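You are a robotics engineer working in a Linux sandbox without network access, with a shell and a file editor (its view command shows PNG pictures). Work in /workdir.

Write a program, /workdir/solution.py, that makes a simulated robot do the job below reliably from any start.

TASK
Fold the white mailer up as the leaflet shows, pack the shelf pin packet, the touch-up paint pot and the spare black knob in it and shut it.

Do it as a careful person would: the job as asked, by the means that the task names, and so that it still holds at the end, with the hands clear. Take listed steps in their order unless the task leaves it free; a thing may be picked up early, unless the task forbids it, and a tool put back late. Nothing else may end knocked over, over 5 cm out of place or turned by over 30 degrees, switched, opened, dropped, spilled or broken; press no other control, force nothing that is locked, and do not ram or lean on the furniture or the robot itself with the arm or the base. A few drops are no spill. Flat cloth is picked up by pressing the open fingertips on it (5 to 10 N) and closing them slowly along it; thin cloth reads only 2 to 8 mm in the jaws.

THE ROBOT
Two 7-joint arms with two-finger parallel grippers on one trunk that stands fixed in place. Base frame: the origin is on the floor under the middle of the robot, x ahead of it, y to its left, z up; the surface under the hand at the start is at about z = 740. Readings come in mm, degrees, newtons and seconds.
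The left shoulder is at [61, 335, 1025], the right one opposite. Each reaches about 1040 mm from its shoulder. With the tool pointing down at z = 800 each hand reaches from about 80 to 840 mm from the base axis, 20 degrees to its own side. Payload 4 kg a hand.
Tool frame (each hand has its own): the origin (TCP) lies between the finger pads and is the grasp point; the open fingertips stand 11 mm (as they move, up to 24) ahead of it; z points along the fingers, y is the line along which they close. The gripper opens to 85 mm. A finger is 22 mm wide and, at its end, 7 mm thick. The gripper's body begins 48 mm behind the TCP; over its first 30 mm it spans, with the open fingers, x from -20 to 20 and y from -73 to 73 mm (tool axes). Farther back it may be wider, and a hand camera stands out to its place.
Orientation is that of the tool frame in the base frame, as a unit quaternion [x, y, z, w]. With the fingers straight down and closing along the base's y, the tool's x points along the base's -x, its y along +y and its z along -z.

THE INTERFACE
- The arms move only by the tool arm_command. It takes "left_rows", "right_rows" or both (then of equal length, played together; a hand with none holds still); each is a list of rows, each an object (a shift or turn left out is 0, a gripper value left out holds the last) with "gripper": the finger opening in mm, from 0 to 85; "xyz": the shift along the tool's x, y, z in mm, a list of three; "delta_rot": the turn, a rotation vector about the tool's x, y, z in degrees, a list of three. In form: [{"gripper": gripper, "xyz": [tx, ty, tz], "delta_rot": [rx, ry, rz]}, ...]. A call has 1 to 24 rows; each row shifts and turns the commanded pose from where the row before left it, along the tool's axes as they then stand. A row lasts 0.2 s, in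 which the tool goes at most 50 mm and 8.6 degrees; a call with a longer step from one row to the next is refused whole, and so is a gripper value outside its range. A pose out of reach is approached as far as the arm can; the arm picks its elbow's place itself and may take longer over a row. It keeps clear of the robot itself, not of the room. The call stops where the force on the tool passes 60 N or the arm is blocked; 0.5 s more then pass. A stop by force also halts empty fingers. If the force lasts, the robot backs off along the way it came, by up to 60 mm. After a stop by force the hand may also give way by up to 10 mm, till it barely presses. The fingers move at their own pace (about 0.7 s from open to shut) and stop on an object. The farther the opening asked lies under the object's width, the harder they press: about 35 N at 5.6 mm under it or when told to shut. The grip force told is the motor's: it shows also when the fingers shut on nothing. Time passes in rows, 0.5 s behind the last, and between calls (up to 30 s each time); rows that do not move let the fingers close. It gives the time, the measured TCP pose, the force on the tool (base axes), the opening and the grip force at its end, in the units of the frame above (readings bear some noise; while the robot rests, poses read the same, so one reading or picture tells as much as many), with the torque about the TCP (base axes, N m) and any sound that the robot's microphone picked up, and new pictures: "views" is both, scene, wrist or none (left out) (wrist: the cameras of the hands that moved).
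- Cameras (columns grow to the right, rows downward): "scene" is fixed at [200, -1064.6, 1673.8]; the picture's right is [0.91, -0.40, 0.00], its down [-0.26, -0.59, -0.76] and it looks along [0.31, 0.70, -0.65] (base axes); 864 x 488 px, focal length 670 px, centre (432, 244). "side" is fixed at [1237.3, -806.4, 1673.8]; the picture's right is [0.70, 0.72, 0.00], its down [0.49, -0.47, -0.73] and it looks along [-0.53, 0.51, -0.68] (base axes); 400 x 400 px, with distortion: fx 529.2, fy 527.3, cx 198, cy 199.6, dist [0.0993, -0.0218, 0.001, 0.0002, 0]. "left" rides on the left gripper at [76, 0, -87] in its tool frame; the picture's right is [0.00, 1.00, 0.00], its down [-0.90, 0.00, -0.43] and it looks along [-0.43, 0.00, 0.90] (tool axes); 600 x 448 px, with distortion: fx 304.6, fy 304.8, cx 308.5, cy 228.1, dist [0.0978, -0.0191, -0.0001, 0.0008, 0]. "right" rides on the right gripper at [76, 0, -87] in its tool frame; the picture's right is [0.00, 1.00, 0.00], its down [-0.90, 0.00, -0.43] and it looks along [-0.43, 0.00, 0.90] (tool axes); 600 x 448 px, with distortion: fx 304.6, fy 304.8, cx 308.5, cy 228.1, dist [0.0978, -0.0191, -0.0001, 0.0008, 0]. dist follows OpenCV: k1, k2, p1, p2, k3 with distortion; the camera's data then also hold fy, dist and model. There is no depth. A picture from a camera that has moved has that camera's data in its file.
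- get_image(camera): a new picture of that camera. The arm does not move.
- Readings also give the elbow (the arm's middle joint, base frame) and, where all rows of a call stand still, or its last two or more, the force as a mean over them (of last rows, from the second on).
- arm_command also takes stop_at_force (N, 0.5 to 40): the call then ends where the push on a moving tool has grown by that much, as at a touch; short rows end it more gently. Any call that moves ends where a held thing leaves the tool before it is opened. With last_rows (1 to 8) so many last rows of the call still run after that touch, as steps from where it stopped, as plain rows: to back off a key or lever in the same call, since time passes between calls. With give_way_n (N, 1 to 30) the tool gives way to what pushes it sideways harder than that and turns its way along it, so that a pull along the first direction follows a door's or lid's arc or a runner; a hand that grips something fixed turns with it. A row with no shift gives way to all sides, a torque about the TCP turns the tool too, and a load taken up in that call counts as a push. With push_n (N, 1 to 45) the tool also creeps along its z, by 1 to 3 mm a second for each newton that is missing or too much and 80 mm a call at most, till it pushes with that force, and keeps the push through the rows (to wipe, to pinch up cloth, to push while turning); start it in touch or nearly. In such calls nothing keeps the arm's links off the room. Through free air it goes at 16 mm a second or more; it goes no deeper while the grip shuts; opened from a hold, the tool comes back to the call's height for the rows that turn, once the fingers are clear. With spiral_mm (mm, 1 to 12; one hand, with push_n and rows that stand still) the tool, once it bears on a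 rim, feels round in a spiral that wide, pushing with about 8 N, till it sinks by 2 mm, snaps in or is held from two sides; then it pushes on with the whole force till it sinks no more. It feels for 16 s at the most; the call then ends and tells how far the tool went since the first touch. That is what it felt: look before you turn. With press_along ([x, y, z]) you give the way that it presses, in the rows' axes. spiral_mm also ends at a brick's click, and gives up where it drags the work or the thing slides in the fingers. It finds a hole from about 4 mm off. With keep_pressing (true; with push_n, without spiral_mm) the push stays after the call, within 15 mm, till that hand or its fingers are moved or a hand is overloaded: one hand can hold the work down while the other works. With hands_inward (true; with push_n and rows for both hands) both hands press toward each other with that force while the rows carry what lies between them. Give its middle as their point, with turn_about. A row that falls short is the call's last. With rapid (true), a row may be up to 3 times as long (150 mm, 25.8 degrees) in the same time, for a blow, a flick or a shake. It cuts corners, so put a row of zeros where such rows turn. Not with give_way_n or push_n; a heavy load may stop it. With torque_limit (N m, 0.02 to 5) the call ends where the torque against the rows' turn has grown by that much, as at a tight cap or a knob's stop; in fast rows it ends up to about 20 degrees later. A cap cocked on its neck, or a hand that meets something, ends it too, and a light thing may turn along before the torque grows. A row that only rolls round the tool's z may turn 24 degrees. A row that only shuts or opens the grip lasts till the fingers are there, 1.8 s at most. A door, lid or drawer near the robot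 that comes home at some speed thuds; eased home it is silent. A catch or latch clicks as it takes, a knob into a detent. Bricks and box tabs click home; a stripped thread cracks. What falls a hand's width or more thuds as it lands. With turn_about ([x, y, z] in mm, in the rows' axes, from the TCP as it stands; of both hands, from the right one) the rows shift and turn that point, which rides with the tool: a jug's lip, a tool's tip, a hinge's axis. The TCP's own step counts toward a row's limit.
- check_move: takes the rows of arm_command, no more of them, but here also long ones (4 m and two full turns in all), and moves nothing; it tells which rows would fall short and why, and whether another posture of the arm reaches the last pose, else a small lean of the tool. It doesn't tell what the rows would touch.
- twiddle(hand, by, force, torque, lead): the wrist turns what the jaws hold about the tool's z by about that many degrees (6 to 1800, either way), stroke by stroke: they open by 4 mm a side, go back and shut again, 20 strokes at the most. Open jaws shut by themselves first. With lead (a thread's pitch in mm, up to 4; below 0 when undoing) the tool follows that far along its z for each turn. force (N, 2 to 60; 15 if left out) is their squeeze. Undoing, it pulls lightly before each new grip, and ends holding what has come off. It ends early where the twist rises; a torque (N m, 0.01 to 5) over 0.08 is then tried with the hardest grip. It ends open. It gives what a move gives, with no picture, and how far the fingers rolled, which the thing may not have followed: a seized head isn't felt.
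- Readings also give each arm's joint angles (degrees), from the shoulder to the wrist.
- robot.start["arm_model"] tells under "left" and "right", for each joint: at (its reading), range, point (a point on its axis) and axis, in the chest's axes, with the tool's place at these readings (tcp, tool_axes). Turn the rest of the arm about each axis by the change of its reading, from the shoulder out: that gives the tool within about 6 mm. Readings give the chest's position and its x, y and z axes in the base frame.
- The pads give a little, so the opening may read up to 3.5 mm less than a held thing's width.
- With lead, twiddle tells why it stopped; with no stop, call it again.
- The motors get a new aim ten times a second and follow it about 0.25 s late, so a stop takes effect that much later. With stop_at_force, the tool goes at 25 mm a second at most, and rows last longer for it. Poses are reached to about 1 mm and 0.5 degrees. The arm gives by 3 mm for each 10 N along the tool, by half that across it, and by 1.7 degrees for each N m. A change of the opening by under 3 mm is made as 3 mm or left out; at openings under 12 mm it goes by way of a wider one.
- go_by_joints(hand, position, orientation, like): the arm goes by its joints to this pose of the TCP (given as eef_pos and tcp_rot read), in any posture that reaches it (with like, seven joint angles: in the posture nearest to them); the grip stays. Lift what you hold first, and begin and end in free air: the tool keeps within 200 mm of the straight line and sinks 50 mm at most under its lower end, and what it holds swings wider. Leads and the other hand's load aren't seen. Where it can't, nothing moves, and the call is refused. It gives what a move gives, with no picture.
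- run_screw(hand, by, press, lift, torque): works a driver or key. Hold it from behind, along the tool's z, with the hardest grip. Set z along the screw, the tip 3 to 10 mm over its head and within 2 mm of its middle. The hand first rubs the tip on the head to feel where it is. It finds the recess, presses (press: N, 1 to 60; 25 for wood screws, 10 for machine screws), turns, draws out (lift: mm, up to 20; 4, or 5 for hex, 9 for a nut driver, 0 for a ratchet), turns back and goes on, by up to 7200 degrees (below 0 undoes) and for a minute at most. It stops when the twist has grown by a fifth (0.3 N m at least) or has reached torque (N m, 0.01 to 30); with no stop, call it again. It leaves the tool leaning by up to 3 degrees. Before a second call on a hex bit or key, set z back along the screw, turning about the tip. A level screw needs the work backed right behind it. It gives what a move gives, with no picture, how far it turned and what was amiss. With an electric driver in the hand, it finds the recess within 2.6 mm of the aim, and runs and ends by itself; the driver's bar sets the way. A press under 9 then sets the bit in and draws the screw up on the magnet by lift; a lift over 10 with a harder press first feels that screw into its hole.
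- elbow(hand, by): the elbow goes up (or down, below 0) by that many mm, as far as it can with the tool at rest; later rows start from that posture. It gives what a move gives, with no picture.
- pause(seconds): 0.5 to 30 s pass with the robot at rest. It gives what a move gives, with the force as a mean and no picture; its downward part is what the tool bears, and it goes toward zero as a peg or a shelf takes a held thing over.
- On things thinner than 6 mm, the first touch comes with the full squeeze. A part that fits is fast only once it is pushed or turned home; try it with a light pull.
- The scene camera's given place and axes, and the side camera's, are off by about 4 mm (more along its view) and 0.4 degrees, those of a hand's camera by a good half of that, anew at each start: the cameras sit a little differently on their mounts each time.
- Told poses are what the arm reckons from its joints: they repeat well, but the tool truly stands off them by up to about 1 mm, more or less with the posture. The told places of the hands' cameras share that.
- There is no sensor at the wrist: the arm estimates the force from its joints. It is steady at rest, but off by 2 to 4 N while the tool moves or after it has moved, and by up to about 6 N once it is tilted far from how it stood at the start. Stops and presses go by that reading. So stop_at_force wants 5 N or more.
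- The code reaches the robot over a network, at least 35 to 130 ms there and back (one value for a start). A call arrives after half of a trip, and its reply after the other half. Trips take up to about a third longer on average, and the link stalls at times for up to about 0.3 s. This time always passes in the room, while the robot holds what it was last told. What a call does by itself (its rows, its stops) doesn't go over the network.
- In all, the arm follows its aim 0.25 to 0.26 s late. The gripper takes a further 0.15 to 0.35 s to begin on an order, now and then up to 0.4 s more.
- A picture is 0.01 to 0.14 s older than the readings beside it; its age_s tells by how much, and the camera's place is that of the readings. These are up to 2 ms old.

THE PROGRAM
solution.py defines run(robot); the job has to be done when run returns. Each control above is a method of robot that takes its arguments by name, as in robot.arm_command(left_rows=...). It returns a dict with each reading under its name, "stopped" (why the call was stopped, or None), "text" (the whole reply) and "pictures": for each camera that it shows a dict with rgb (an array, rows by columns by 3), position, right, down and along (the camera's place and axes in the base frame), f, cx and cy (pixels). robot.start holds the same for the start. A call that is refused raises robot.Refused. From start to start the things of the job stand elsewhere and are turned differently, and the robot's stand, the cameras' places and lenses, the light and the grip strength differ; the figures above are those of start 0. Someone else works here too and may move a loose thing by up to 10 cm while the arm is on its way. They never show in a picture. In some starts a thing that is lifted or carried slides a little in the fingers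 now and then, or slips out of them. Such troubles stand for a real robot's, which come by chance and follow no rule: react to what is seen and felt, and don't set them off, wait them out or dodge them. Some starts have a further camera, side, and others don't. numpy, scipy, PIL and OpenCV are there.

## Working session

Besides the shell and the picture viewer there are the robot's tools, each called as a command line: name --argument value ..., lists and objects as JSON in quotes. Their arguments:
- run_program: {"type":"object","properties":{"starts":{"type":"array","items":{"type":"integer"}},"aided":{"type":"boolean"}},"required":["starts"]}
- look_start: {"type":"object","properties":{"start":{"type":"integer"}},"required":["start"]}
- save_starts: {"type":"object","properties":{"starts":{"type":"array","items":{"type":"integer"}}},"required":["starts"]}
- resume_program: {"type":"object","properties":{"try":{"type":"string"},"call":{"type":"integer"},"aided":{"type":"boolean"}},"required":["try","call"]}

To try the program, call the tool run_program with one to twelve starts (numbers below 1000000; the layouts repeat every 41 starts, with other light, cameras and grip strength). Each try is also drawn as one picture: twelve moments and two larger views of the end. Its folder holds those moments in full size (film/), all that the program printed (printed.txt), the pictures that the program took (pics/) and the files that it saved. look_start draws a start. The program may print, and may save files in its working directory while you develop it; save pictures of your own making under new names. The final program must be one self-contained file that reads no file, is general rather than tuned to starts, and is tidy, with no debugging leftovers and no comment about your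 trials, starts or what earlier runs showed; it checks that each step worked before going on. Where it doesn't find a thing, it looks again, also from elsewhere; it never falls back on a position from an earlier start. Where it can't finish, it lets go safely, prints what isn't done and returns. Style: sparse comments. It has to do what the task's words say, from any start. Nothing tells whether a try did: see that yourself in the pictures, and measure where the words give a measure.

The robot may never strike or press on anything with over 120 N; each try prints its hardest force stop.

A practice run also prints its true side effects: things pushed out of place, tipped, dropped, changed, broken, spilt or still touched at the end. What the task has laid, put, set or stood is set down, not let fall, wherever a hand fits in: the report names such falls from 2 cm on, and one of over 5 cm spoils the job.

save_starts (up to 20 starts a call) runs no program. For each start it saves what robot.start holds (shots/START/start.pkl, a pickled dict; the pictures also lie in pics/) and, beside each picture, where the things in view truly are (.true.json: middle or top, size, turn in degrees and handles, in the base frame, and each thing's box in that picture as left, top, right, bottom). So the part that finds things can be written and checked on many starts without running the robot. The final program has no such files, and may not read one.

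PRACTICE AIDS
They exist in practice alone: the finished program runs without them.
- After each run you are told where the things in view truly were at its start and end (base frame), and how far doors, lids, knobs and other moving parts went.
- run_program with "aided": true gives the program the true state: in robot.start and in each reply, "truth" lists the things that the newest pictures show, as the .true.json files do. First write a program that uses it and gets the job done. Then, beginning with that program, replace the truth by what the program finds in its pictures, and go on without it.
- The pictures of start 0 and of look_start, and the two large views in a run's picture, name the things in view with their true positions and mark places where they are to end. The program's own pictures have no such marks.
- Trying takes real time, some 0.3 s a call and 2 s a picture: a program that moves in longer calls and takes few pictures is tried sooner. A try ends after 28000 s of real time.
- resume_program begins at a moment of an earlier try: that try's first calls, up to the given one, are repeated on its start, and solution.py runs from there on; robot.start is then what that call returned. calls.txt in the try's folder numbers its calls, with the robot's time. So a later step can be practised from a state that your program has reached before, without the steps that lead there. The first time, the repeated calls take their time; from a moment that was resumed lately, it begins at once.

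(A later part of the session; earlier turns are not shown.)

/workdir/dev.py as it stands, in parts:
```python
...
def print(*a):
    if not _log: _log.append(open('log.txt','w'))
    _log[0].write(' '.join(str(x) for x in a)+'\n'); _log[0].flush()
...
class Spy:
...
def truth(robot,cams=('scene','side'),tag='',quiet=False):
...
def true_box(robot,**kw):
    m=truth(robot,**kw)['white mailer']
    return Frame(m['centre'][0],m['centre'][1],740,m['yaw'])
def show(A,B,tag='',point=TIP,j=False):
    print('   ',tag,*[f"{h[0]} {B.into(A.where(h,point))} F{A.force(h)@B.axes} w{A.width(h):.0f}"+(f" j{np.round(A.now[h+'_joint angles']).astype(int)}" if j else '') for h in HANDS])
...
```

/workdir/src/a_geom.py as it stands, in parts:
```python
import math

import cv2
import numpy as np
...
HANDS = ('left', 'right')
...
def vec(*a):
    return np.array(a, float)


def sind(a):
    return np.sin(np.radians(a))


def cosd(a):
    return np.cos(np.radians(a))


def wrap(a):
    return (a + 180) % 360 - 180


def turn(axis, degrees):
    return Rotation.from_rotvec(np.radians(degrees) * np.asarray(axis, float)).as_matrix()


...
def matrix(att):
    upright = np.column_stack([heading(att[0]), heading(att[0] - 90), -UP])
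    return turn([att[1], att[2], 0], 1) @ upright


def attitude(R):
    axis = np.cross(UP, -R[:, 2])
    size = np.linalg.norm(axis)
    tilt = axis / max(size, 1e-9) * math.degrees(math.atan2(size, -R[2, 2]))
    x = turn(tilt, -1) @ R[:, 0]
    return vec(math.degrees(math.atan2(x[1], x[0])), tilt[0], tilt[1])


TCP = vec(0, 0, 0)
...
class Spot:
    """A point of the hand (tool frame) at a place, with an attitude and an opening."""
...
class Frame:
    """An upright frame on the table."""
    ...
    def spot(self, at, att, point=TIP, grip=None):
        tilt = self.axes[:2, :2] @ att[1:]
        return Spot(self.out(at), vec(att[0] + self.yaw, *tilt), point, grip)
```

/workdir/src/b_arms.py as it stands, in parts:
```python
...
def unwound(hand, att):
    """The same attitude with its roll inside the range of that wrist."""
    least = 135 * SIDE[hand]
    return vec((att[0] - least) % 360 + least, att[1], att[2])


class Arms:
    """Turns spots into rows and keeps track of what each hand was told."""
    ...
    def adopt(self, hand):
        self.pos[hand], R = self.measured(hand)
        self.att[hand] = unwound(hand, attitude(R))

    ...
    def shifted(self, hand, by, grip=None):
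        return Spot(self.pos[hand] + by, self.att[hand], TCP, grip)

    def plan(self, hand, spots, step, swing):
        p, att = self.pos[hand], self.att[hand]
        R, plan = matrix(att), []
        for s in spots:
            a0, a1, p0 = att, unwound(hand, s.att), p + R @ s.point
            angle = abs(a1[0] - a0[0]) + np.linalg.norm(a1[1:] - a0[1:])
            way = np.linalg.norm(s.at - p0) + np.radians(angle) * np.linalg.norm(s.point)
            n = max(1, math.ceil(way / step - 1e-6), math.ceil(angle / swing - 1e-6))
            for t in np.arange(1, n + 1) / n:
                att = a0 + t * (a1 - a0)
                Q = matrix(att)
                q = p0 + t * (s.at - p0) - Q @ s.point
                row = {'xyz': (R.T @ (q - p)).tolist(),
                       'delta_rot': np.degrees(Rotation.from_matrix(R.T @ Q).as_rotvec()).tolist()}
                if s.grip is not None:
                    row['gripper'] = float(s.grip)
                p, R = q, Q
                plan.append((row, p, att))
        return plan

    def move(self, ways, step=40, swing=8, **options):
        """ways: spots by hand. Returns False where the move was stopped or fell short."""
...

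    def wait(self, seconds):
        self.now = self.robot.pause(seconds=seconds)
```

```bash
cd /workdir; ./L; ./P -c 4 -s 0.9 -b 250,50,750,480 '*scene'
```

```text
#2  box [562.0, -134.0, 741.0] -174.0  
    start l [   7.3 -148.1  147.1] F[0.3 1.4 0.7] w40 j[ 27  43 -13  69  10  69  39] r [ 29.9 169.9 149.7] F[-0.3  0.   0. ] w0 j[  7  32   7  89  -5  59 -83]
    above l [   7.3 -148.1  147.2] F[ 0.3  0.9 -0.1] w40 r [ 29.4 170.3  42.8] F[-1.2  0.8 -1. ] w0
   lag #8 left [ 1.5 -0.   2.6] [ 28  55 -12  76  12  51  36]
    down l [  28.6 -124.9    1. ] F[-0.1 -0.1  3.4] w40 j[ 28  55 -12  76  12  51  36] r [ 53.6 180.9   4.7] F[ 4.1 -0.3 15. ] w0 j[  7  45   6  97  -7  38 -80]
    in l [  28.  -114.9    0.9] F[ 1.6 -9.7  7.1] w40 r [ 53.3 181.3   4.7] F[ 3.5  0.3 14.5] w0
    up l [  28.3 -111.8   30. ] F[-1.  -5.5 -1. ] w40 r [ 52.6 182.2   4.6] F[ 3.   1.4 14.5] w0
#11  box [563.0, -136.0, 754.0] -174.0 8 bw=4 lid=4
    tilt l [  27.6 -112.    32.3] F[-0.2 -5.9 -0.6] w40 r [ 52.5 182.3   4.6] F[ 2.9  1.5 14.5] w0
    B l [ -18.7 -107.6   22.4] F[-0.2 -5.9 -0.6] w40 r [  5.  182.1   5. ] F[ 2.9  1.5 14.5] w0
#13  box [563.0, -136.0, 754.0] -174.0 9 bw=5 lid=4
    yaw l [-17.7 -99.1  29.9] F[-1.2 -0.3 -1.3] w40 r [  5.  182.4   5. ] F[ 2.7  1.6 14.7] w0
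#15  box [563.0, -137.0, 759.0] -174.0 11 bw=5 lid=6
    under l [ -18.8 -100.8   18.1] F[-1.6 -0.5 -2.1] w40 r [  4.9 182.4   5. ] F[ 2.7  1.5 14.7] w0
#17  box [563.0, -136.0, 754.0] -174.0 8 bw=4 lid=4
    shut l [  29.9 -101.2   18.5] F[-0.   1.5 -0.5] w0 r [ 28.2 182.7   2.2] F[ 2.1  2.3 14. ] w0
#21  box [565.0, -137.0, 754.0] -174.0 7 bw=3 fw=2 lid=3
    above l [  28.8 -108.8   10.5] F[-0.4  1.6 -1.1] w0 r [-30.1   7.9  47.4] F[-0.7  1.2 -1.5] w0
    held l [  29.5 -101.4   17.4] F[-0.3  0.8 -1.2] w0 j[-14  66 -48 104  -6   8  84] r [-30.5  17.    2.1] F[ 4.3  0.5 15.7] w0 j[ -1  54 -11  84 -23  45 -73]
#24  box [565.0, -138.0, 742.0] -174.0  fw=22
   lag #25 left [0.6 1.  3. ] [ -8  62 -48 101  -8  10  79]
    90 l [ 29.3 -59.8  53.4] F[-0.1 -1.7 -1.8] w0 r [-30.8  17.1   1.9] F[ 3.8  0.3 15.3] w0
#26  box [565.0, -138.0, 741.0] -174.0  fw=83
    145 l [ 28.9 -17.   36.2] F[ 0.4 -3.2  3.4] w0 j[ 13  55 -29  90 -12  20  68] r [-31.   17.2   1.9] F[ 2.3  1.1 14.7] w0 j[ -1  54 -11  84 -23  46 -73]
#30  box [566.0, -138.0, 741.0] -174.0  fw=137 Lfe=-4 Rfe=-4
#37  box [565.0, -138.0, 742.0] -174.0  fw=81
/workdir/runs/020_start2 11 (1800, 1161)
```

```bash
cd /workdir; cat > src/e_fold.py <<'E'


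def sole(att):
    """How far the lowest corner of the shut fingertips lies under their middle."""
    R = matrix(att)
    return 11 * abs(R[2, 0]) + 7.5 * abs(R[2, 1])


def turned(att, *turns):
    R = matrix(att)
    for axis, degrees in turns:
        R = turn(axis, degrees) @ R
    return attitude(R)


EX, EY = vec(1, 0, 0), vec(0, 1, 0)


class Fold:
    def __init__(self, robot):
        self.robot, self.arms = robot, Arms(robot)
        self.box = None

    def go(self, hand, *spots, **options):
        return self.arms.move({hand: list(spots)}, **options)

    def lift(self, hand, by=50):
        self.go(hand, self.arms.shifted(hand, UP * 15), step=5)
        self.go(hand, self.arms.shifted(hand, UP * by))

    def hold_down(self, hand, x, y, att, deep=9):
        S, z = self.box.spot, 3 + sole(att)
        self.go(hand, S([x, y, z + 70], att, grip=0), S([x, y, z + 20], att))
        self.go(hand, S([x, y, z - deep], att), step=6)

    def scoop(self, hand, x, edge):
        """One finger lifts the edge by friction, the other steps under it. The camera faces the lid."""
        S, out = self.box.spot, np.sign(edge)
        first, second = vec(-11 * out, 23.75, 22.5), vec(-11 * out, -23.75, 22.5)

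        def att(yaw, roll, lean):
            return turned(aim(90 - out * yaw), (EY, -roll), (EX, -out * lean))

        def at(outward, z, dx=23.75):
            return [x + dx, edge + out * outward, z]

        level = att(5, 0, 0)
        self.go(hand, S(at(10, 80), level, first, 40), S(at(10, 12), level, first))
        self.go(hand, S(at(10, -1.5), level, first), S(at(-6, -1.5), level, first), S(at(-7, 15), level, first),
                S(at(-8, 32), level, first), S(at(-8, 32), att(5, 12, 0), first), S(at(-7, 32), att(5, 12, 45), first),
                S(at(-5, 32), att(-8, 12, 45), first), S(at(-14, 18, -23.75), att(-8, 0, 45), second),
                S(at(-14, 18, -23.75), att(0, 0, 45), second), step=4, swing=5)
        self.go(hand, *[S(at(-14, 18, 0), att(0, 0, 45), vec(-11 * out, 0, 24), 0)] * 4)

    def wall_spot(self, out, x, angle, radius, lean):
        """The fingertip's upper edge on the outer face of the front (-1) or back (1) wall."""
        return self.box.spot([x, out * (56.5 + radius * cosd(angle) + 1.5 * sind(angle)),
                              1.5 + radius * sind(angle) - 1.5 * cosd(angle)],
                             aim(90, 90 * out, lean), vec(-11 * out, 0, 24))
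E
cat > solution.py <<'E'
import sys; sys.path.insert(0,'/workdir')
from dev import *
from dev import print
def run(robot):
    robot=Spy(robot); J=Fold(robot); A=J.arms; B=J.box=true_box(robot)
    S=B.spot; P=vec(-11,0,24)
    H=aim(270,270,18)
    A.move({'left':[A.shifted('left',UP*60),S([0,-120,200],aim(90)),S([0,-120,200],H)],'right':[A.shifted('right',UP*40),S([0,290,120],aim(90))]})
    J.hold_down('left',0,-15,H,12); show(A,B,'held',j=1)
    J.scoop('right',0,278); show(A,B,'scoop',j=1); truth(robot,('scene',))
    W=lambda a,r,l: J.wall_spot(1,0,a,r,l)
    J.go('right',*[W(a,208,45) for a in range(10,51,5)],step=20); show(A,B,'50',j=1); truth(robot,('scene',))
    J.go('right',*[W(a,204,45) for a in range(55,106,5)],step=20); show(A,B,'105',j=1); truth(robot,('scene',))
    J.go('right',*[W(a,204,52) for a in range(100,69,-5)],step=20); truth(robot,('scene',))
    J.go('right',W(68,49,52),step=12); show(A,B,'in',j=1); truth(robot,('scene',))
    J.go('right',*[W(a,49,np.interp(a,[90,140],[52,33])) for a in range(76,121,8)],step=10); show(A,B,'120',j=1); truth(robot,('scene',))
    J.go('right',*[W(a,49,np.interp(a,[90,140],[52,33])) for a in range(126,151,8)],step=10); A.wait(8); show(A,B,'150',j=1); truth(robot)
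    J.go('right',*[W(a,49,np.interp(a,[90,140],[52,33])) for a in range(140,59,-10)],W(40,140,45),step=15); J.lift('left',200); truth(robot)
E
```

```text
(no output)
```

resume_program --try "runs/020_start2" --call 37 --aided true

```text
start 2: the program ran to its end; ended at 114 s after 30 calls; force stops 0; side effects: none; picture: runs/021_start2/film.png
truly, at the start (base frame, mm): white mailer middle [562.0, -134.0, 741.0], turned -174.0 degrees; shelf pin packet middle [538.0, 90.0, 750.0], turned -59.0 degrees; white mailer inside top [562.0, -138.0, 743.0], turned -174.0 degrees; touch-up paint pot middle [400.0, 88.0, 755.0], turned 150.0 degrees; spare black knob middle [443.0, 25.0, 752.0], turned -95.0 degrees; white mailer right back ear middle [462.0, -230.0, 741.0], turned to 0.0 degrees (shut 90.0, open 0.0); white mailer back wall middle [571.0, -220.0, 741.0], turned to -0.0 degrees (shut 90.0, open 0.0); white mailer right lid wing middle [483.0, -315.0, 741.0], turned to 0.0 degrees (shut 90.0, open 0.0); white mailer right outer wall middle [445.0, -147.0, 741.0], turned to -0.0 degrees (shut 90.0, open 0.0); white mailer right wall top middle [412.0, -150.0, 741.0], turned to 0.0 degrees (shut 90.0, open 0.0); white mailer lid middle [581.0, -303.0, 741.0], turned to -0.0 degrees (shut 90.0, open 0.0); white mailer right inner wall middle [380.0, -154.0, 741.0], turned to 0.0 degrees (shut 90.0, open 0.0); white mailer right front ear middle [444.0, -62.0, 741.0], turned to -0.0 degrees (shut 90.0, open 0.0); white mailer tuck flap middle [589.0, -384.0, 741.0], turned to -0.0 degrees (shut 90.0, open 0.0); white mailer left back ear middle [680.0, -206.0, 741.0], turned to 0.0 degrees (shut 90.0, open 0.0); white mailer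 front wall middle [553.0, -49.0, 741.0], turned to 0.0 degrees (shut 90.0, open 0.0)
truly, at the end (base frame, mm): white mailer middle [562.0, -88.0, 741.0], turned -174.0 degrees; shelf pin packet middle [538.0, 90.0, 750.0], turned -59.0 degrees; white mailer inside top [562.0, -92.0, 743.0], turned -174.0 degrees; touch-up paint pot middle [400.0, 88.0, 755.0], turned 150.0 degrees; spare black knob middle [443.0, 25.0, 752.0], turned -95.0 degrees; white mailer tuck flap middle [582.0, -285.0, 875.0], turned to 1.2 degrees (shut 90.0, open 0.0); white mailer lid middle [576.0, -227.0, 819.0], turned to 0.9 degrees (shut 90.0, open 0.0); white mailer right lid wing middle [478.0, -238.0, 820.0], turned to 0.3 degrees (shut 90.0, open 0.0); white mailer left lid wing middle [674.0, -217.0, 820.0], turned to 0.4 degrees (shut 90.0, open 0.0); white mailer back wall middle [570.0, -166.0, 762.0], turned to 42.5 degrees (shut 90.0, open 0.0); white mailer right back ear middle [460.0, -176.0, 761.0], turned to 0.1 degrees (shut 90.0, open 0.0); white mailer left back ear middle [679.0, -153.0, 761.0], turned to 0.0 degrees (shut 90.0, open 0.0); white mailer front wall middle [555.0, -27.0, 770.0], turned to 79.9 degrees (shut 90.0, open 0.0); white mailer left front ear middle [664.0, -15.0, 769.0], turned to -1.0 degrees (shut 90.0, open 0.0); white mailer right front ear middle [446.0, -38.0, 769.0], turned to -1.0 degrees (shut 90.0, open 0.0); white mailer left outer wall middle [679.0, -76.0, 742.0], turned to 0.0 degrees (shut 90.0, open 0.0)
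truly, parts that move: white mailer right back ear turns from 90 (shut) to 0 (open) degrees: 0 at the start, 0 to 0.1 on the way, 0.1 at the end; white mailer back wall turns from 90 (shut) to 0 (open) degrees: -0 at the start, -0 to 96.7 on the way, 42.5 at the end; white mailer right lid wing turns from 90 (shut) to 0 (open) degrees: 0 at the start, 0 to 0.3 on the way, 0.3 at the end; white mailer right outer wall turns from 90 (shut) to 0 (open) degrees: -0 at the start, -0 to 0.2 on the way, 0 at the end; white mailer right wall top turns from 90 (shut) to 0 (open) degrees: 0 at the start, 0 to 0 on the way, -0 at the end; white mailer lid turns from 90 (shut) to 0 (open) degrees: -0 at the start, -0 to 12.7 on the way, 0.9 at the end; white mailer right inner wall turns from 90 (shut) to 0 (open) degrees: 0 at the start, 0 to 0 on the way, 0 at the end; white mailer right front ear turns from 90 (shut) to 0 (open) degrees: -0 at the start, -4.4 to -0 on the way, -1 at the end
```

```bash
cd /workdir; ./L; ./P -c 5 -s 0.75 -b 250,0,750,480 '*scene'
```

```text
#2  box [565.0, -138.0, 742.0] -174.0  fw=81
    held l [ -1.  -13.8   6. ] F[ 2.9 -4.2 15.8] w0 j[  42   57   13   70  -35   45 -108] r [  1.4 290.3 120. ] F[ 0.2  0.2 -0.3] w0 j[ -7  40   6  80  -4  61 -70]
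    scoop l [ -1.8 -13.9   5.9] F[ 1.8 -3.5 15.7] w0 j[  42   58   13   70  -35   45 -108] r [  0.3 272.8   9.7] F[ 0.1  1.5 -2.1] w0 j[-35  70 -13  59 -25  80 -46]
#11  box [566.0, -138.0, 741.0] -174.0  bw=4 fw=81 lid=4 tuck=2
    50 l [ -1.9 -13.8   5.9] F[ 1.7 -3.2 15.5] w0 j[  42   58   13   70  -35   45 -108] r [  0.6 200.  151.9] F[-2.1  1.3 -2.7] w0 j[-31  53 -15  69 -28  82 -55]
#13  box [566.0, -138.0, 741.0] -174.0  bw=40 fw=81 lid=13 tuck=4
    105 l [ -2.  -13.7   5.9] F[ 1.6 -3.  15.5] w0 j[  42   58   13   70  -35   45 -108] r [  0.7  14.4 191.1] F[-0.4  1.1 -1.6] w0 j[-17  42 -19  83 -35  67 -65]
#15  box [566.0, -138.0, 741.0] -174.0  bw=97 fw=81 lid=10 tuck=3
#17  box [566.0, -138.0, 741.0] -174.0  bw=66 fw=81 lid=4 tuck=2
   note #18 ['stopped in row 8 (right hand): the held thing left the tool; the commanded pose is now the measured one']
    in l [ -2.2 -13.9   6.4] F[ 1.2 -0.3  2.2] w0 j[  42   57   13   70  -35   45 -108] r [ -0.1 106.   98.6] F[-0.4  1.4 -3.1] w0 j[-27  57 -18  78 -35  71 -50]
#19  box [566.0, -137.0, 742.0] -174.0  bw=67 fw=81 lid=3
    120 l [ -2.1 -13.7   6.3] F[0.3 0.5 1. ] w0 j[  42   57   13   70  -35   45 -108] r [ 0.4 43.9 39.1] F[-1.3  1.4 -2.3] w0 j[-17  56 -15  86 -35  56 -52]
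#21  box [563.0, -97.0, 741.0] -174.0  bw=68 fw=80
    150 l [ -2.1 -13.8   6.4] F[ 0.1 -0.7  2.1] w0 j[  42   57   13   70  -35   45 -108] r [ 0.1 23.5 21.3] F[ 0.1  1.5 -2. ] w0 j[ -8  52 -12  89 -33  48 -59]
#25  box [562.0, -88.0, 741.0] -174.0  bw=76 fw=80 lid=3
#30  box [562.0, -88.0, 741.0] -174.0  bw=42 fw=80
/workdir/runs/021_start2 9 (1875, 720)
```

View /workdir/tmp/m.png

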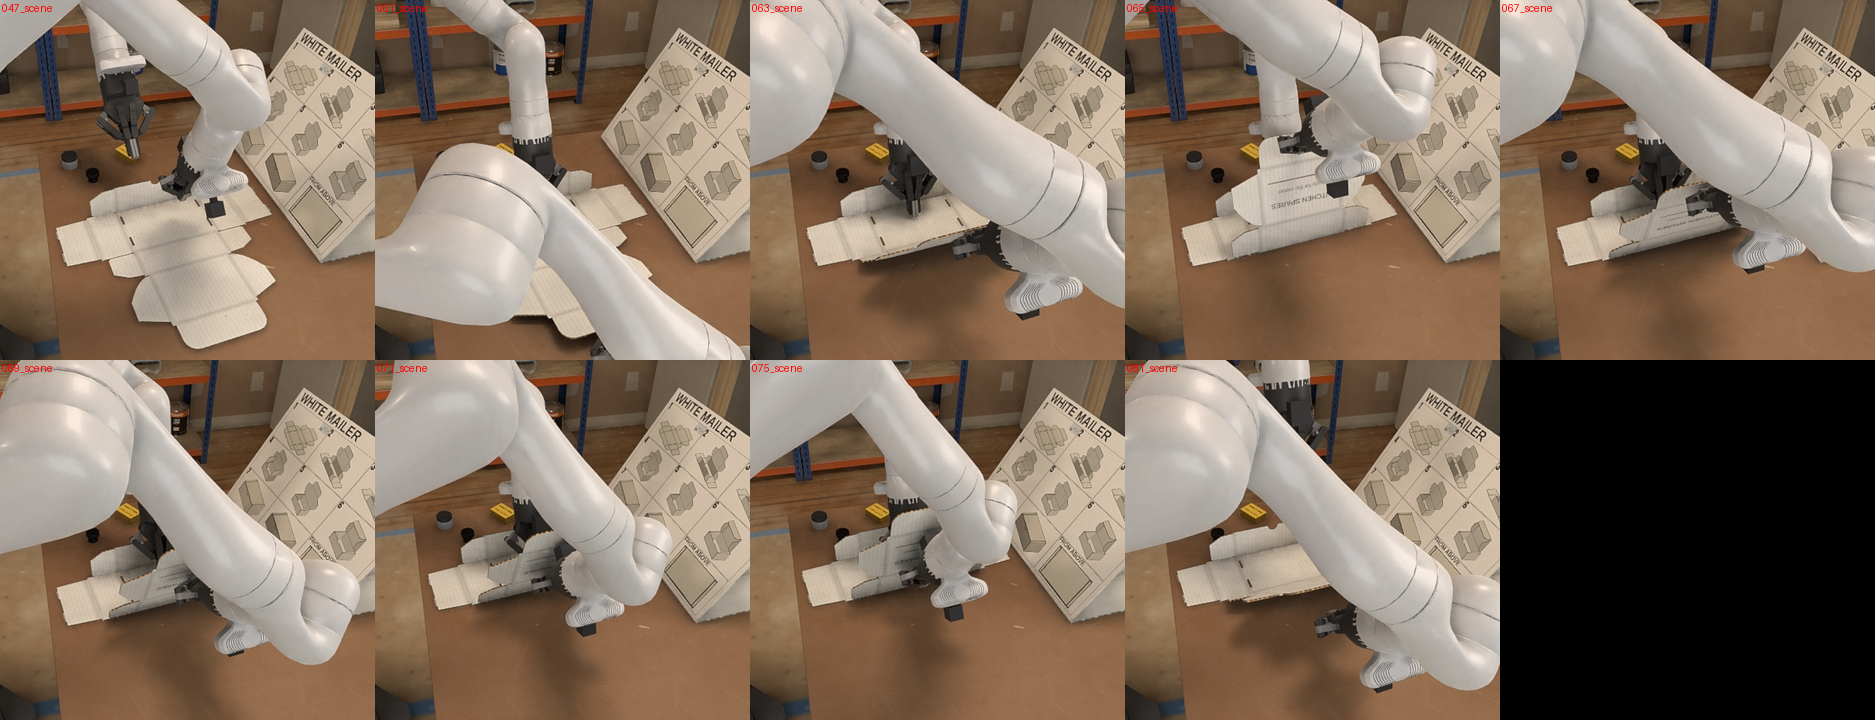

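```bash
cd /workdir; python - <<'E'
s=open('src/b_arms.py').read()
i=s.index("    def plan(self"); j=s.index("    def wait(")
s=s[:i]+'''    def path(self, hand, spots, step, swing):
        p, att, poses = self.pos[hand], self.att[hand], []
        for s in spots:
            a0, a1, p0 = att, unwound(hand, s.att), p + matrix(att) @ s.point
            angle = abs(a1[0] - a0[0]) + np.linalg.norm(a1[1:] - a0[1:])
            way = np.linalg.norm(s.at - p0) + np.radians(angle) * np.linalg.norm(s.point)
            n = max(1, math.ceil(way / step - 1e-6), math.ceil(angle / swing - 1e-6))
            for t in np.arange(1, n + 1) / n:
                att = a0 + t * (a1 - a0)
                p = p0 + t * (s.at - p0) - matrix(att) @ s.point
                poses.append((p, att, s.grip))
        return poses

    def rows(self, hand, poses):
        p, R, rows = self.pos[hand], matrix(self.att[hand]), []
        for q, att, grip in poses:
            Q = matrix(att)
            rows.append({'xyz': (R.T @ (q - p)).tolist(),
                         'delta_rot': np.degrees(Rotation.from_matrix(R.T @ Q).as_rotvec()).tolist()})
            if grip is not None:
                rows[-1]['gripper'] = float(grip)
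            p, R = q, Q
        return rows

    def move(self, ways, step=40, swing=8, carrying=False, **options):
        """ways: spots by hand. Returns False where the move was stopped or fell short."""
        paths = {h: self.path(h, spots, step, swing) for h, spots in ways.items()}
        while any(paths.values()):
            n = min(24, max(map(len, paths.values())))
            parts = {h: (p + p[-1:] * n)[:n] for h, p in paths.items() if p}
            before = {h: (self.pos[h], self.att[h], None) for h in HANDS}
            self.now = self.robot.arm_command(**{h + '_rows': self.rows(h, p) for h, p in parts.items()}, **options)
            stopped = self.now['stopped']
            if stopped or 'reach' in self.now['text']:
                for h in HANDS if stopped else parts:
                    self.adopt(h)
                row = re.search(r'row (\\d+)', self.now['text'])
                if carrying or not row or 'left the tool' not in self.now['text']:
                    return False
                # A card that was only being pushed counted as held: go on, with the other hand's press restored.
                for h in HANDS:
                    rest = paths[h][min(int(row[1]), len(paths[h])) - 1:] if paths.get(h) else [before[h]]
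                    paths[h] = self.path(h, [Spot(rest[0][0], rest[0][1], TCP, rest[0][2])], 6, 4) + rest[1:]
                continue
            for h, part in parts.items():
                self.pos[h], self.att[h] = part[-1][:2]
                paths[h] = paths[h][n:]
        return True

'''+s[j:]
open('src/b_arms.py','w').write(s)
s=open('src/a_geom.py').read().replace("import math\n","import math\nimport re\n")
open('src/a_geom.py','w').write(s)
s=open('src/e_fold.py').read().replace("grip=0)","grip=SHUT)").replace("vec(-11 * out, 0, 24), 0)","vec(-11 * out, 0, 24), SHUT)").replace("EX, EY =","SHUT = 4\nEX, EY =")
s=s.replace("7.5 * abs(R[2, 1])","9.5 * abs(R[2, 1])")
open('src/e_fold.py','w').write(s)
E
sed -i 's/J.hold_down(.left.,0,-15,H,12)/J.hold_down("left",0,-15,H,14)/' solution.py
```

```text
(no output)
```

resume_program --try "runs/020_start2" --call 37 --aided true

```text
start 2: the program ran to its end; ended at 114 s after 30 calls; force stops 0; side effects: none; picture: runs/022_start2/film.png
truly, at the start (base frame, mm): white mailer middle [562.0, -134.0, 741.0], turned -174.0 degrees; shelf pin packet middle [538.0, 90.0, 750.0], turned -59.0 degrees; white mailer inside top [562.0, -138.0, 743.0], turned -174.0 degrees; touch-up paint pot middle [400.0, 88.0, 755.0], turned 150.0 degrees; spare black knob middle [443.0, 25.0, 752.0], turned -95.0 degrees; white mailer right back ear middle [462.0, -230.0, 741.0], turned to 0.0 degrees (shut 90.0, open 0.0); white mailer back wall middle [571.0, -220.0, 741.0], turned to -0.0 degrees (shut 90.0, open 0.0); white mailer right lid wing middle [483.0, -315.0, 741.0], turned to 0.0 degrees (shut 90.0, open 0.0); white mailer right outer wall middle [445.0, -147.0, 741.0], turned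 to -0.0 degrees (shut 90.0, open 0.0); white mailer right wall top middle [412.0, -150.0, 741.0], turned to 0.0 degrees (shut 90.0, open 0.0); white mailer lid middle [581.0, -303.0, 741.0], turned to -0.0 degrees (shut 90.0, open 0.0); white mailer right inner wall middle [380.0, -154.0, 741.0], turned to 0.0 degrees (shut 90.0, open 0.0); white mailer right front ear middle [444.0, -62.0, 741.0], turned to -0.0 degrees (shut 90.0, open 0.0); white mailer tuck flap middle [589.0, -384.0, 741.0], turned to -0.0 degrees (shut 90.0, open 0.0); white mailer left back ear middle [680.0, -206.0, 741.0], turned to 0.0 degrees (shut 90.0, open 0.0); white mailer front wall middle [553.0, -49.0, 741.0], turned to 0.0 degrees (shut 90.0, open 0.0)
truly, at the end (base frame, mm): white mailer middle [565.0, -137.0, 741.0], turned -174.0 degrees; shelf pin packet middle [538.0, 90.0, 750.0], turned -59.0 degrees; white mailer inside top [566.0, -141.0, 743.0], turned -174.0 degrees; touch-up paint pot middle [400.0, 88.0, 755.0], turned 150.0 degrees; spare black knob middle [443.0, 25.0, 752.0], turned -95.0 degrees; white mailer tuck flap middle [581.0, -284.0, 910.0], turned to 0.9 degrees (shut 90.0, open 0.0); white mailer lid middle [576.0, -238.0, 844.0], turned to -21.7 degrees (shut 90.0, open 0.0); white mailer right lid wing middle [478.0, -249.0, 845.0], turned to 0.3 degrees (shut 90.0, open 0.0); white mailer left lid wing middle [674.0, -229.0, 845.0], turned to 0.4 degrees (shut 90.0, open 0.0); white mailer back wall middle [572.0, -200.0, 770.0], turned to 76.6 degrees (shut 90.0, open 0.0); white mailer right back ear middle [463.0, -212.0, 769.0], turned to -0.7 degrees (shut 90.0, open 0.0); white mailer left back ear middle [681.0, -189.0, 769.0], turned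 to -0.7 degrees (shut 90.0, open 0.0); white mailer front wall middle [559.0, -76.0, 770.0], turned to 80.7 degrees (shut 90.0, open 0.0); white mailer right front ear middle [450.0, -87.0, 769.0], turned to -1.0 degrees (shut 90.0, open 0.0); white mailer left front ear middle [668.0, -65.0, 769.0], turned to -1.0 degrees (shut 90.0, open 0.0); white mailer right outer wall middle [448.0, -149.0, 742.0], turned to 0.0 degrees (shut 90.0, open 0.0)
truly, parts that move: white mailer right back ear turns from 90 (shut) to 0 (open) degrees: 0 at the start, -9.1 to 0.1 on the way, -0.7 at the end; white mailer back wall turns from 90 (shut) to 0 (open) degrees: -0 at the start, -0 to 139.2 on the way, 76.6 at the end; white mailer right lid wing turns from 90 (shut) to 0 (open) degrees: 0 at the start, 0 to 0.3 on the way, 0.3 at the end; white mailer right outer wall turns from 90 (shut) to 0 (open) degrees: -0 at the start, -0 to -0 on the way, 0 at the end; white mailer right wall top turns from 90 (shut) to 0 (open) degrees: 0 at the start, 0 to 0 on the way, -0 at the end; white mailer lid turns from 90 (shut) to 0 (open) degrees: -0 at the start, -43.3 to 12.7 on the way, -21.7 at the end; white mailer right inner wall turns from 90 (shut) to 0 (open) degrees: 0 at the start, 0 to 0 on the way, 0 at the end; white mailer right front ear turns from 90 (shut) to 0 (open) degrees: -0 at the start, -1 to -0 on the way, -1 at the end
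```

```bash
cd /workdir; ./L | cut -c1-150; ./P -c 4 -s 1 '0[78]*side'
```

```text
#2  box [565.0, -138.0, 742.0] -174.0  fw=81
    held l [ -1.5 -13.8   6.1] F[ 5.  -5.  18.6] w1 j[  41   57   13   70  -35   45 -108] r [  1.4 290.3 120. ] F[-0.1  0.3 -0.3] w0 j[ -7  40   6  80
    scoop l [ -2.4 -13.9   6.1] F[ 3.6 -4.1 19. ] w0 j[  41   58   13   70  -35   45 -108] r [  0.4 272.5   9.9] F[-0.7  1.1 -2.3] w0 j[-35  69 -12  5
#11  box [566.0, -138.0, 741.0] -174.0  bw=4 fw=81 lid=4 tuck=2
    50 l [ -2.5 -13.7   6.2] F[ 3.5 -4.  18.9] w0 j[  41   58   13   70  -35   45 -108] r [  0.9 200.  152.3] F[-0.   0.9 -2.4] w0 j[-31  52 -14  69 -
#13  box [566.0, -138.0, 741.0] -174.0  bw=40 fw=81 lid=13 tuck=4
    105 l [ -2.6 -13.6   6.2] F[ 3.3 -3.8 18.7] w0 j[  41   58   13   70  -35   45 -108] r [ -0.1  14.5 190.1] F[-0.   0.9 -1. ] w0 j[-17  42 -19  83 
#15  box [566.0, -138.0, 741.0] -174.0  bw=97 fw=81 lid=10 tuck=3
#17  box [566.0, -138.0, 741.0] -174.0  bw=67 fw=81 lid=4 tuck=2
    in l [ -2.8 -13.3   6.2] F[ 3.  -3.2 18.6] w0 j[  41   58   13   70  -35   45 -108] r [-1.  83.8 39.2] F[-0.3  1.8 -3.4] w1 j[-26  63 -19  80 -35 
#19  box [566.0, -138.0, 741.0] -174.0  bw=67 fw=81
    120 l [ -2.8 -13.3   6.2] F[ 2.8 -2.9 18.2] w0 j[  41   58   13   70  -35   45 -108] r [-1.2 45.8 40.9] F[-1.7  3.7 -2.8] w0 j[-18  55 -16  87 -34
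#21  box [566.0, -138.0, 741.0] -174.0  bw=113 fw=81
    150 l [ -3.2 -13.4   6.2] F[ 2.7 -3.8 18.1] w0 j[  41   57   12   71  -36   45 -108] r [-1.6 27.6 28.7] F[2.6 7.4 8.5] w0 j[ -9  52 -12  89 -32  4
#25  box [567.0, -138.0, 741.0] -174.0  bw=139 fw=81 Lbe=-9 lid=-43 Rbe=-9
#30  box [565.0, -137.0, 741.0] -174.0  bw=77 fw=81 lid=-22
/workdir/runs/022_start2 2 (800, 400)
```

View /workdir/tmp/m.png

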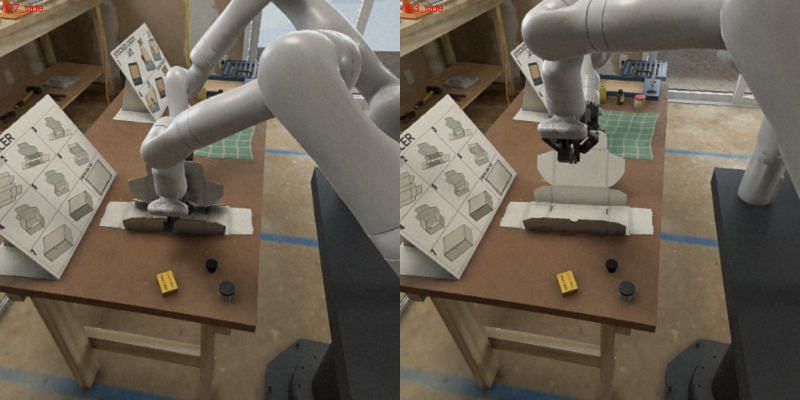

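```bash
cd /workdir; cat >> src/e_fold.py <<'E'

    def wall_grip(self, side, box=None, rise=0, tip=0, back=0, grip=None):
        """Hand astride the front wall, leaning to its own side; tip leans wall and hand outward."""
        att = turned(aim(90 + 90 * side, 90 - 90 * side, 35), (EX, tip))
        at = turn(EX, tip) @ vec(side * (42 + back * sind(35)), 0, 32 + back * cosd(35))
        return (box or self.box).spot(at + [0, -56.5, 1.5 + rise], att, TIP, grip)

    def ear_spot(self, side, end, angle, clear=0):
        """Fingertip on the outer face of an ear folded by angle."""
        along = vec(side * cosd(angle), -end * sind(angle), 0)
        normal = vec(side * sind(angle), end * cosd(angle), 0)
        att = aim(90 - 90 * side, 90 - side * (90 + np.interp(angle, [80, 150], [0, 20 if end > 0 else -10])), 40)
        R = matrix(att)
        reach = 11 * abs(R[:, 0] @ normal) + 9.5 * abs(R[:, 1] @ normal)
        return self.box.spot(vec(side * 85, end * 59, 24) + 34 * along + (1.5 + reach + clear) * normal, att, grip=SHUT)
E
cat > solution.py <<'E'
import sys; sys.path.insert(0,'/workdir')
from dev import *
from dev import print
def run(robot):
    robot=Spy(robot); J=Fold(robot); A=J.arms; B=J.box=true_box(robot)
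    S=B.spot
    A.move({'right':[A.shifted('right',vec(0,-80,60)),Spot([450,-520,1000],aim(-90))]})
    J.go('left',J.wall_grip(1,back=130,tip=5,grip=30),J.wall_grip(1,back=40,tip=5)); J.go('left',J.wall_grip(1,tip=5),step=10)
    J.go('left',J.wall_grip(1,tip=5,grip=0)); show(A,B,'pinch',j=1); truth(robot)
    J.go('left',J.wall_grip(1,tip=22,rise=50),step=8,swing=3); show(A,B,'up',j=1); truth(robot)
    W=Frame(470,-200,740,90); d=wrap(W.yaw-B.yaw)
    way=[J.wall_grip(1,Frame(*(B.origin+(W.origin-B.origin)*t),B.yaw+d*t),rise=50,tip=22) for t in np.linspace(0.1,1,10)]
    J.go('left',*way,step=20,swing=5,carrying=True)
    J.go('left',J.wall_grip(1,W,tip=2,rise=-1),step=8,swing=3); B=J.box=true_box(robot); show(A,B,'down',j=1)
    for end in (-1,1):
        E=lambda a,c=0: J.ear_spot(-1,end,a,c)
        s=E(-5,12); s.at=s.at+[0,-60,100]
        J.go('right',s,E(-5,12)); show(A,B,'ear',j=1)
        J.go('right',*[E(a) for a in range(0,91,15)],step=10); truth(robot)
        J.go('right',*[E(a) for a in range(105,156,10)],step=10); A.wait(8); show(A,B,'ear',j=1); truth(robot)
        J.go('right',*[E(a) for a in range(140,64,-15)],step=10); J.go('right',A.shifted('right',vec(0,-70,90))); truth(robot)
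E
```

```text
(no output)
```

resume_program --try "runs/022_start2" --call 67 --aided true

```text
start 2: the program ran to its end; ended at 181 s after 40 calls; force stops 0; side effects: spares box front is still touched; picture: runs/023_start2/film.png
truly, at the start (base frame, mm): white mailer middle [562.0, -134.0, 741.0], turned -174.0 degrees; shelf pin packet middle [538.0, 90.0, 750.0], turned -59.0 degrees; white mailer inside top [562.0, -138.0, 743.0], turned -174.0 degrees; touch-up paint pot middle [400.0, 88.0, 755.0], turned 150.0 degrees; spare black knob middle [443.0, 25.0, 752.0], turned -95.0 degrees; white mailer right back ear middle [462.0, -230.0, 741.0], turned to 0.0 degrees (shut 90.0, open 0.0); white mailer back wall middle [571.0, -220.0, 741.0], turned to -0.0 degrees (shut 90.0, open 0.0); white mailer right lid wing middle [483.0, -315.0, 741.0], turned to 0.0 degrees (shut 90.0, open 0.0); white mailer right outer wall middle [445.0, -147.0, 741.0], turned to -0.0 degrees (shut 90.0, open 0.0); white mailer right wall top middle [412.0, -150.0, 741.0], turned to 0.0 degrees (shut 90.0, open 0.0); white mailer lid middle [581.0, -303.0, 741.0], turned to -0.0 degrees (shut 90.0, open 0.0); white mailer right inner wall middle [380.0, -154.0, 741.0], turned to 0.0 degrees (shut 90.0, open 0.0); white mailer right front ear middle [444.0, -62.0, 741.0], turned to -0.0 degrees (shut 90.0, open 0.0); white mailer tuck flap middle [589.0, -384.0, 741.0], turned to -0.0 degrees (shut 90.0, open 0.0); white mailer left back ear middle [680.0, -206.0, 741.0], turned to 0.0 degrees (shut 90.0, open 0.0); white mailer front wall middle [553.0, -49.0, 741.0], turned to 0.0 degrees (shut 90.0, open 0.0)
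truly, at the end (base frame, mm): white mailer middle [471.0, -199.0, 742.0], turned 90.0 degrees; shelf pin packet middle [538.0, 90.0, 750.0], turned -59.0 degrees; white mailer inside top [467.0, -199.0, 744.0], turned 90.0 degrees; touch-up paint pot middle [400.0, 88.0, 755.0], turned 150.0 degrees; spare black knob middle [444.0, 40.0, 752.0], turned -97.0 degrees; white mailer right front ear middle [530.0, -89.0, 769.0], turned to -1.4 degrees (shut 90.0, open 0.0); white mailer front wall middle [529.0, -199.0, 771.0], turned to 88.2 degrees (shut 90.0, open 0.0); white mailer right outer wall middle [472.0, -81.0, 742.0], turned to 1.0 degrees (shut 90.0, open 0.0); white mailer right wall top middle [472.0, -48.0, 742.0], turned to -0.1 degrees (shut 90.0, open 0.0); white mailer left lid wing middle [370.0, -296.0, 847.0], turned to -1.2 degrees (shut 90.0, open 0.0); white mailer right back ear middle [409.0, -89.0, 769.0], turned to -1.3 degrees (shut 90.0, open 0.0); white mailer back wall middle [408.0, -198.0, 771.0], turned to 77.2 degrees (shut 90.0, open 0.0); white mailer left inner wall middle [470.0, -382.0, 742.0], turned to 0.4 degrees (shut 90.0, open 0.0); white mailer left back ear middle [408.0, -308.0, 771.0], turned to 0.4 degrees (shut 90.0, open 0.0); white mailer left wall top middle [470.0, -350.0, 742.0], turned to 1.3 degrees (shut 90.0, open 0.0); white mailer left front ear middle [503.0, -284.0, 772.0], turned to 90.1 degrees (shut 90.0, open 0.0)
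truly, parts that move: white mailer right back ear turns from 90 (shut) to 0 (open) degrees: 0 at the start, -9.1 to 0.1 on the way, -1.3 at the end; white mailer back wall turns from 90 (shut) to 0 (open) degrees: -0 at the start, -0 to 139.2 on the way, 77.2 at the end; white mailer right lid wing turns from 90 (shut) to 0 (open) degrees: 0 at the start, -0.6 to 0.3 on the way, -0.6 at the end; white mailer right outer wall turns from 90 (shut) to 0 (open) degrees: -0 at the start, -0 to 2.2 on the way, 1 at the end; white mailer right wall top turns from 90 (shut) to 0 (open) degrees: 0 at the start, -0.1 to 0.9 on the way, -0.1 at the end; white mailer lid turns from 90 (shut) to 0 (open) degrees: -0 at the start, -43.3 to 12.7 on the way, -22.5 at the end; white mailer right inner wall turns from 90 (shut) to 0 (open) degrees: 0 at the start, 0 to 0.7 on the way, 0.2 at the end; white mailer right front ear turns from 90 (shut) to 0 (open) degrees: -0 at the start, -1.5 to -0 on the way, -1.4 at the end
```

```bash
cd /workdir; ./L | cut -c1-170; tail -3 runs/022_start2/calls.txt; ./P -c 5 -s 0.9 '09*side' '1*side'
```

```text
#2  box [565.0, -137.0, 741.0] -174.0  bw=77 fw=81 lid=-22
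    pinch l [ 41.9 -59.4  32.9] F[-0.4  0.8  0.8] w3 j[ 76  51  30  99  24  16 -90] r [153.7 368.9 260.3] F[-0.2 -0.1  0.2] w4 j[-26  19   0  88   0  74 -64]
#8  box [565.0, -137.0, 742.0] -174.0  bw=75 fw=85 lid=-22
    up l [ 41.7 -68.1  81. ] F[-0.5  1.3 -1.7] w3 j[ 76  43  36 114  23  -7 -92] r [153.7 369.  260.3] F[-0.1  0.1  0. ] w4 j[-26  19   0  88   0  74 -64]
#11  box [565.0, -134.0, 774.0] -174.0 18 bw=72 fw=50 lid=-22
#16  box [470.0, -200.0, 742.0] 90.0  bw=71 fw=88 lid=-22
    down l [ 41.9 -58.2  32.9] F[-2.2 -2.   2.7] w3 j[ 38  55  12  81 117 -45 -76] r [-319.9   19.4  260.4] F[-0.1 -0.   0.9] w4 j[-26  19   0  88   0  74 -64]
    ear l [ 42.5 -58.4  33. ] F[ 1.5 -0.2  4.5] w3 j[ 38  55  12  81 117 -45 -76] r [-116.7  -85.6   23.7] F[-0.7 -1.3 -1.6] w4 j[-30  56 -13  87 -31  58 -48]
#20  box [470.0, -199.0, 742.0] 90.0  bw=71 fw=88 Lfe=87
    ear l [ 42.9 -59.2  32.7] F[ 0.  -0.9  5.2] w3 j[ 38  55  11  81 117 -45 -76] r [-60.1 -32.4  23.4] F[-2.  -0.6 -1.3] w4 j[-34  50 -22 110 -40  36 -36]
#24  box [472.0, -199.0, 742.0] 90.0  bw=70 fw=88 Lfe=153
#28  box [470.0, -200.0, 742.0] 90.0  bw=70 fw=88 Lfe=90
    ear l [ 48.3 -64.   32.9] F[ 4.1 -4.7  4.2] w3 j[ 37  54  11  82 116 -44 -75] r [-120.9   89.7   28.4] F[-10.1  10.1  12.2] w5 j[-43  46 -15 119 -34  44 -29]
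#32  box [482.0, -195.0, 743.0] 92.0 1 fw=89 Lbe=6 Lfe=90 Low=-4 Lwt=3 lid=-29
    ear l [ 57.7 -70.2  32.8] F[15.9 -6.1  6.9] w3 j[ 37  54  12  82 117 -45 -75] r [-71.9  34.7  24.8] F[-22.6   5.5   6.1] w4 j[-25  50 -10 102 -29  57 -53]
#36  box [484.0, -185.0, 742.0] 91.0  fw=89 Lbe=2 Lfe=90 Llidwing=3 Lwt=2 lid=-31
   lag #37 right [-2.7  2.6 -0.1] [-38  49 -15 111 -34  47 -35]
#40  box [471.0, -199.0, 742.0] 90.0  bw=77 fw=88 Lfe=90
65 113.8 s arm_command
66 113.9 s get_image
67 114.0 s get_image
/workdir/runs/023_start2 9 (1800, 720)
```

View /workdir/tmp/m.png

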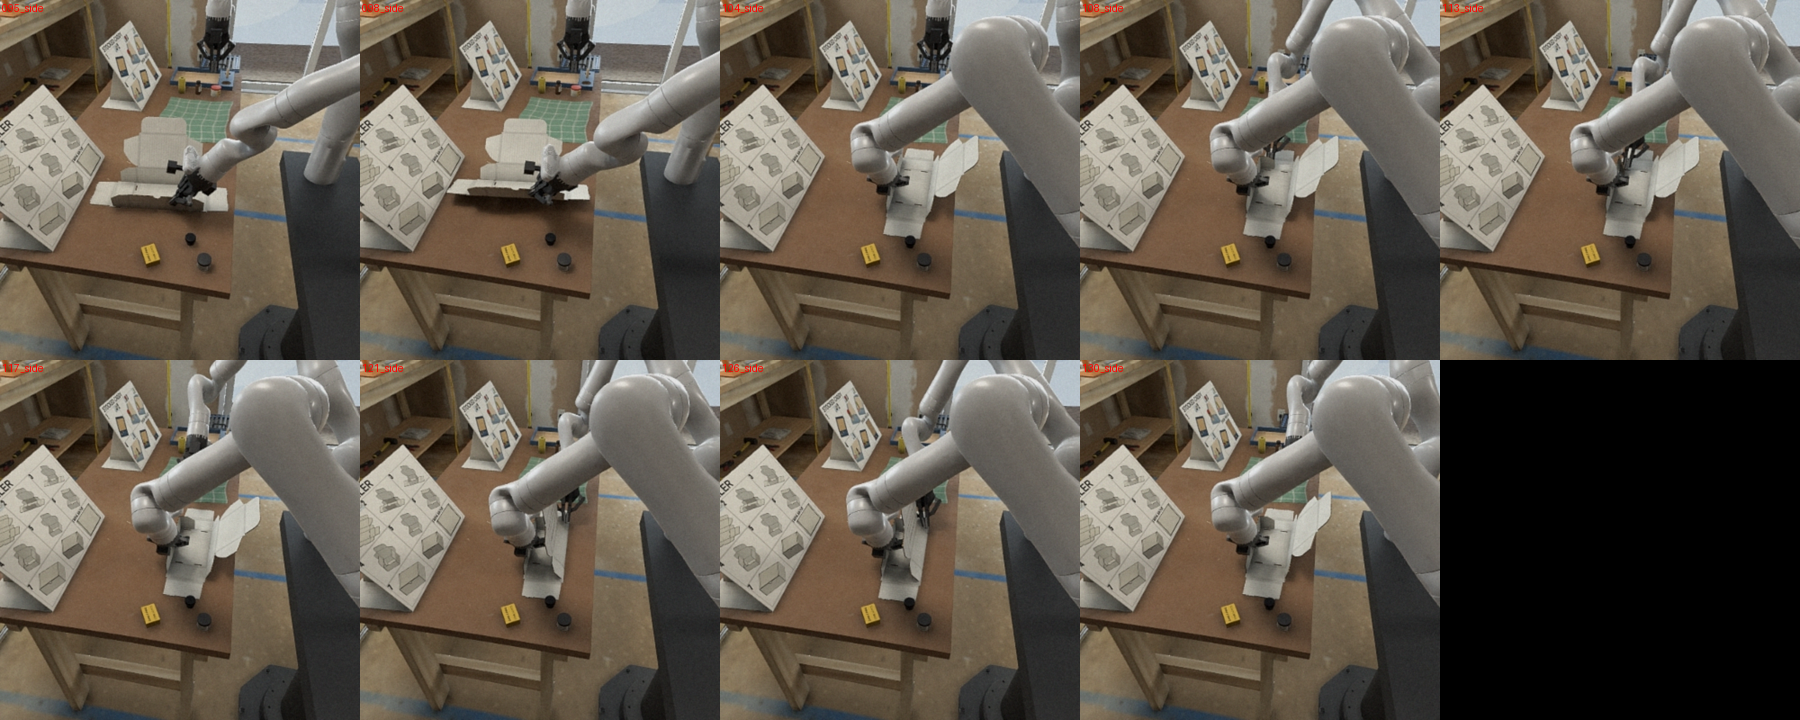

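```bash
cd /workdir; python - <<'E'
s=open('src/e_fold.py').read()
i=s.index("    def wall_grip(")
s=s[:i]+'''    def wall_grip(self, side, box=None, back=0, roll=0, grip=None):
        """Hand astride the front wall, leaning to its own side; roll raises the other side of the blank."""
        rolled, pivot = turn(EY, side * roll), vec(side * 150, 0, 0)
        att = turned(aim(90 + 90 * side, 90 - 90 * side, 35), (EY, side * roll))
        at = vec(side * (42 + back * sind(35)), -56.5, 32.5 + back * cosd(35))
        return (box or self.box).spot(pivot + rolled @ (at - pivot), att, TIP, grip)

    def ear_spot(self, side, end, angle, clear=0):
        """Fingertip on the outer face of an ear folded by angle."""
        along = vec(side * cosd(angle), -end * sind(angle), 0)
        normal = vec(side * sind(angle), end * cosd(angle), 0)
        bearing = 90 - 90 * side + side * end * np.interp(angle, [30, 150], [20, -20])
        att = aim(bearing, bearing, 42)
        R = matrix(att)
        reach = 11 * abs(R[:, 0] @ normal) + 9.5 * abs(R[:, 1] @ normal)
        return self.box.spot(vec(side * 85, end * 58, 19) + 34 * along + (1.5 + reach + clear) * normal, att, grip=SHUT)

    def roll_spot(self, side, at, lean, grip=SHUT):
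        """The tip of the inner finger at (outward, height), the fingers closing across the side wall."""
        point = vec(0, -side * (grip / 2 + 3.75), fingertip(grip))
        return self.box.spot([side * at[0], 0, at[1]], aim(270, 90 - 90 * side, lean), point, grip)
'''
s=s.replace("def turned(",'''def fingertip(opening):
    """How far the fingertips stand ahead of the TCP."""
    return math.sqrt(57.5 ** 2 - (opening / 2 - 5.7) ** 2) - 33


def turned(''')
open('src/e_fold.py','w').write(s)
E
python -c "
from dev import *
import builtins
builtins.print(matrix(aim(270)))"
cat > solution.py <<'E'
import sys; sys.path.insert(0,'/workdir')
from dev import *
from dev import print
def run(robot):
    robot=Spy(robot); J=Fold(robot); A=J.arms; B=J.box=true_box(robot)
    S=B.spot
    A.move({'right':[A.shifted('right',vec(0,-80,60)),Spot([450,-520,1000],aim(-90))]})
    J.go('left',J.wall_grip(1,back=130,grip=30),J.wall_grip(1,back=40)); J.go('left',J.wall_grip(1),step=10)
    J.go('left',J.wall_grip(1,grip=0)); show(A,B,'pinch',j=1)
    W=Frame(470,-222,740,90); d=wrap(W.yaw-B.yaw)
    way=[J.wall_grip(1,Frame(470,-222,742,B.yaw+d*t)) for t in np.linspace(0,1,10)]+[J.wall_grip(1,W)]
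    J.go('left',*way,step=20,swing=5,carrying=True)
    B=J.box=true_box(robot); show(A,B,'down',j=1)
    for end in (-1,1):
        E=lambda a,c=0: J.ear_spot(-1,end,a,c)
        s=E(-5,30); s.at=s.at+[0,-50,100]; s2=E(-5,30); s2.at=s2.at+[0,-20,0]
        J.go('right',s,s2); show(A,B,'ear',j=1)
        J.go('right',E(-5,15),*[E(a) for a in range(0,31,15)],step=10); truth(robot)
        J.go('right',*[E(a) for a in range(45,91,15)],step=10); truth(robot)
        J.go('right',*[E(a) for a in range(100,161+10*(end>0),10)],step=10); A.wait(8); show(A,B,'ear',j=1); truth(robot)
        J.go('right',*[E(a) for a in range(145,69,-15)],step=10); J.go('right',A.shifted('right',vec(0,-80,60))); truth(robot)
E
```

```text
[[-0. -1.  0.]
 [-1.  0.  0.]
 [ 0.  0. -1.]]
```

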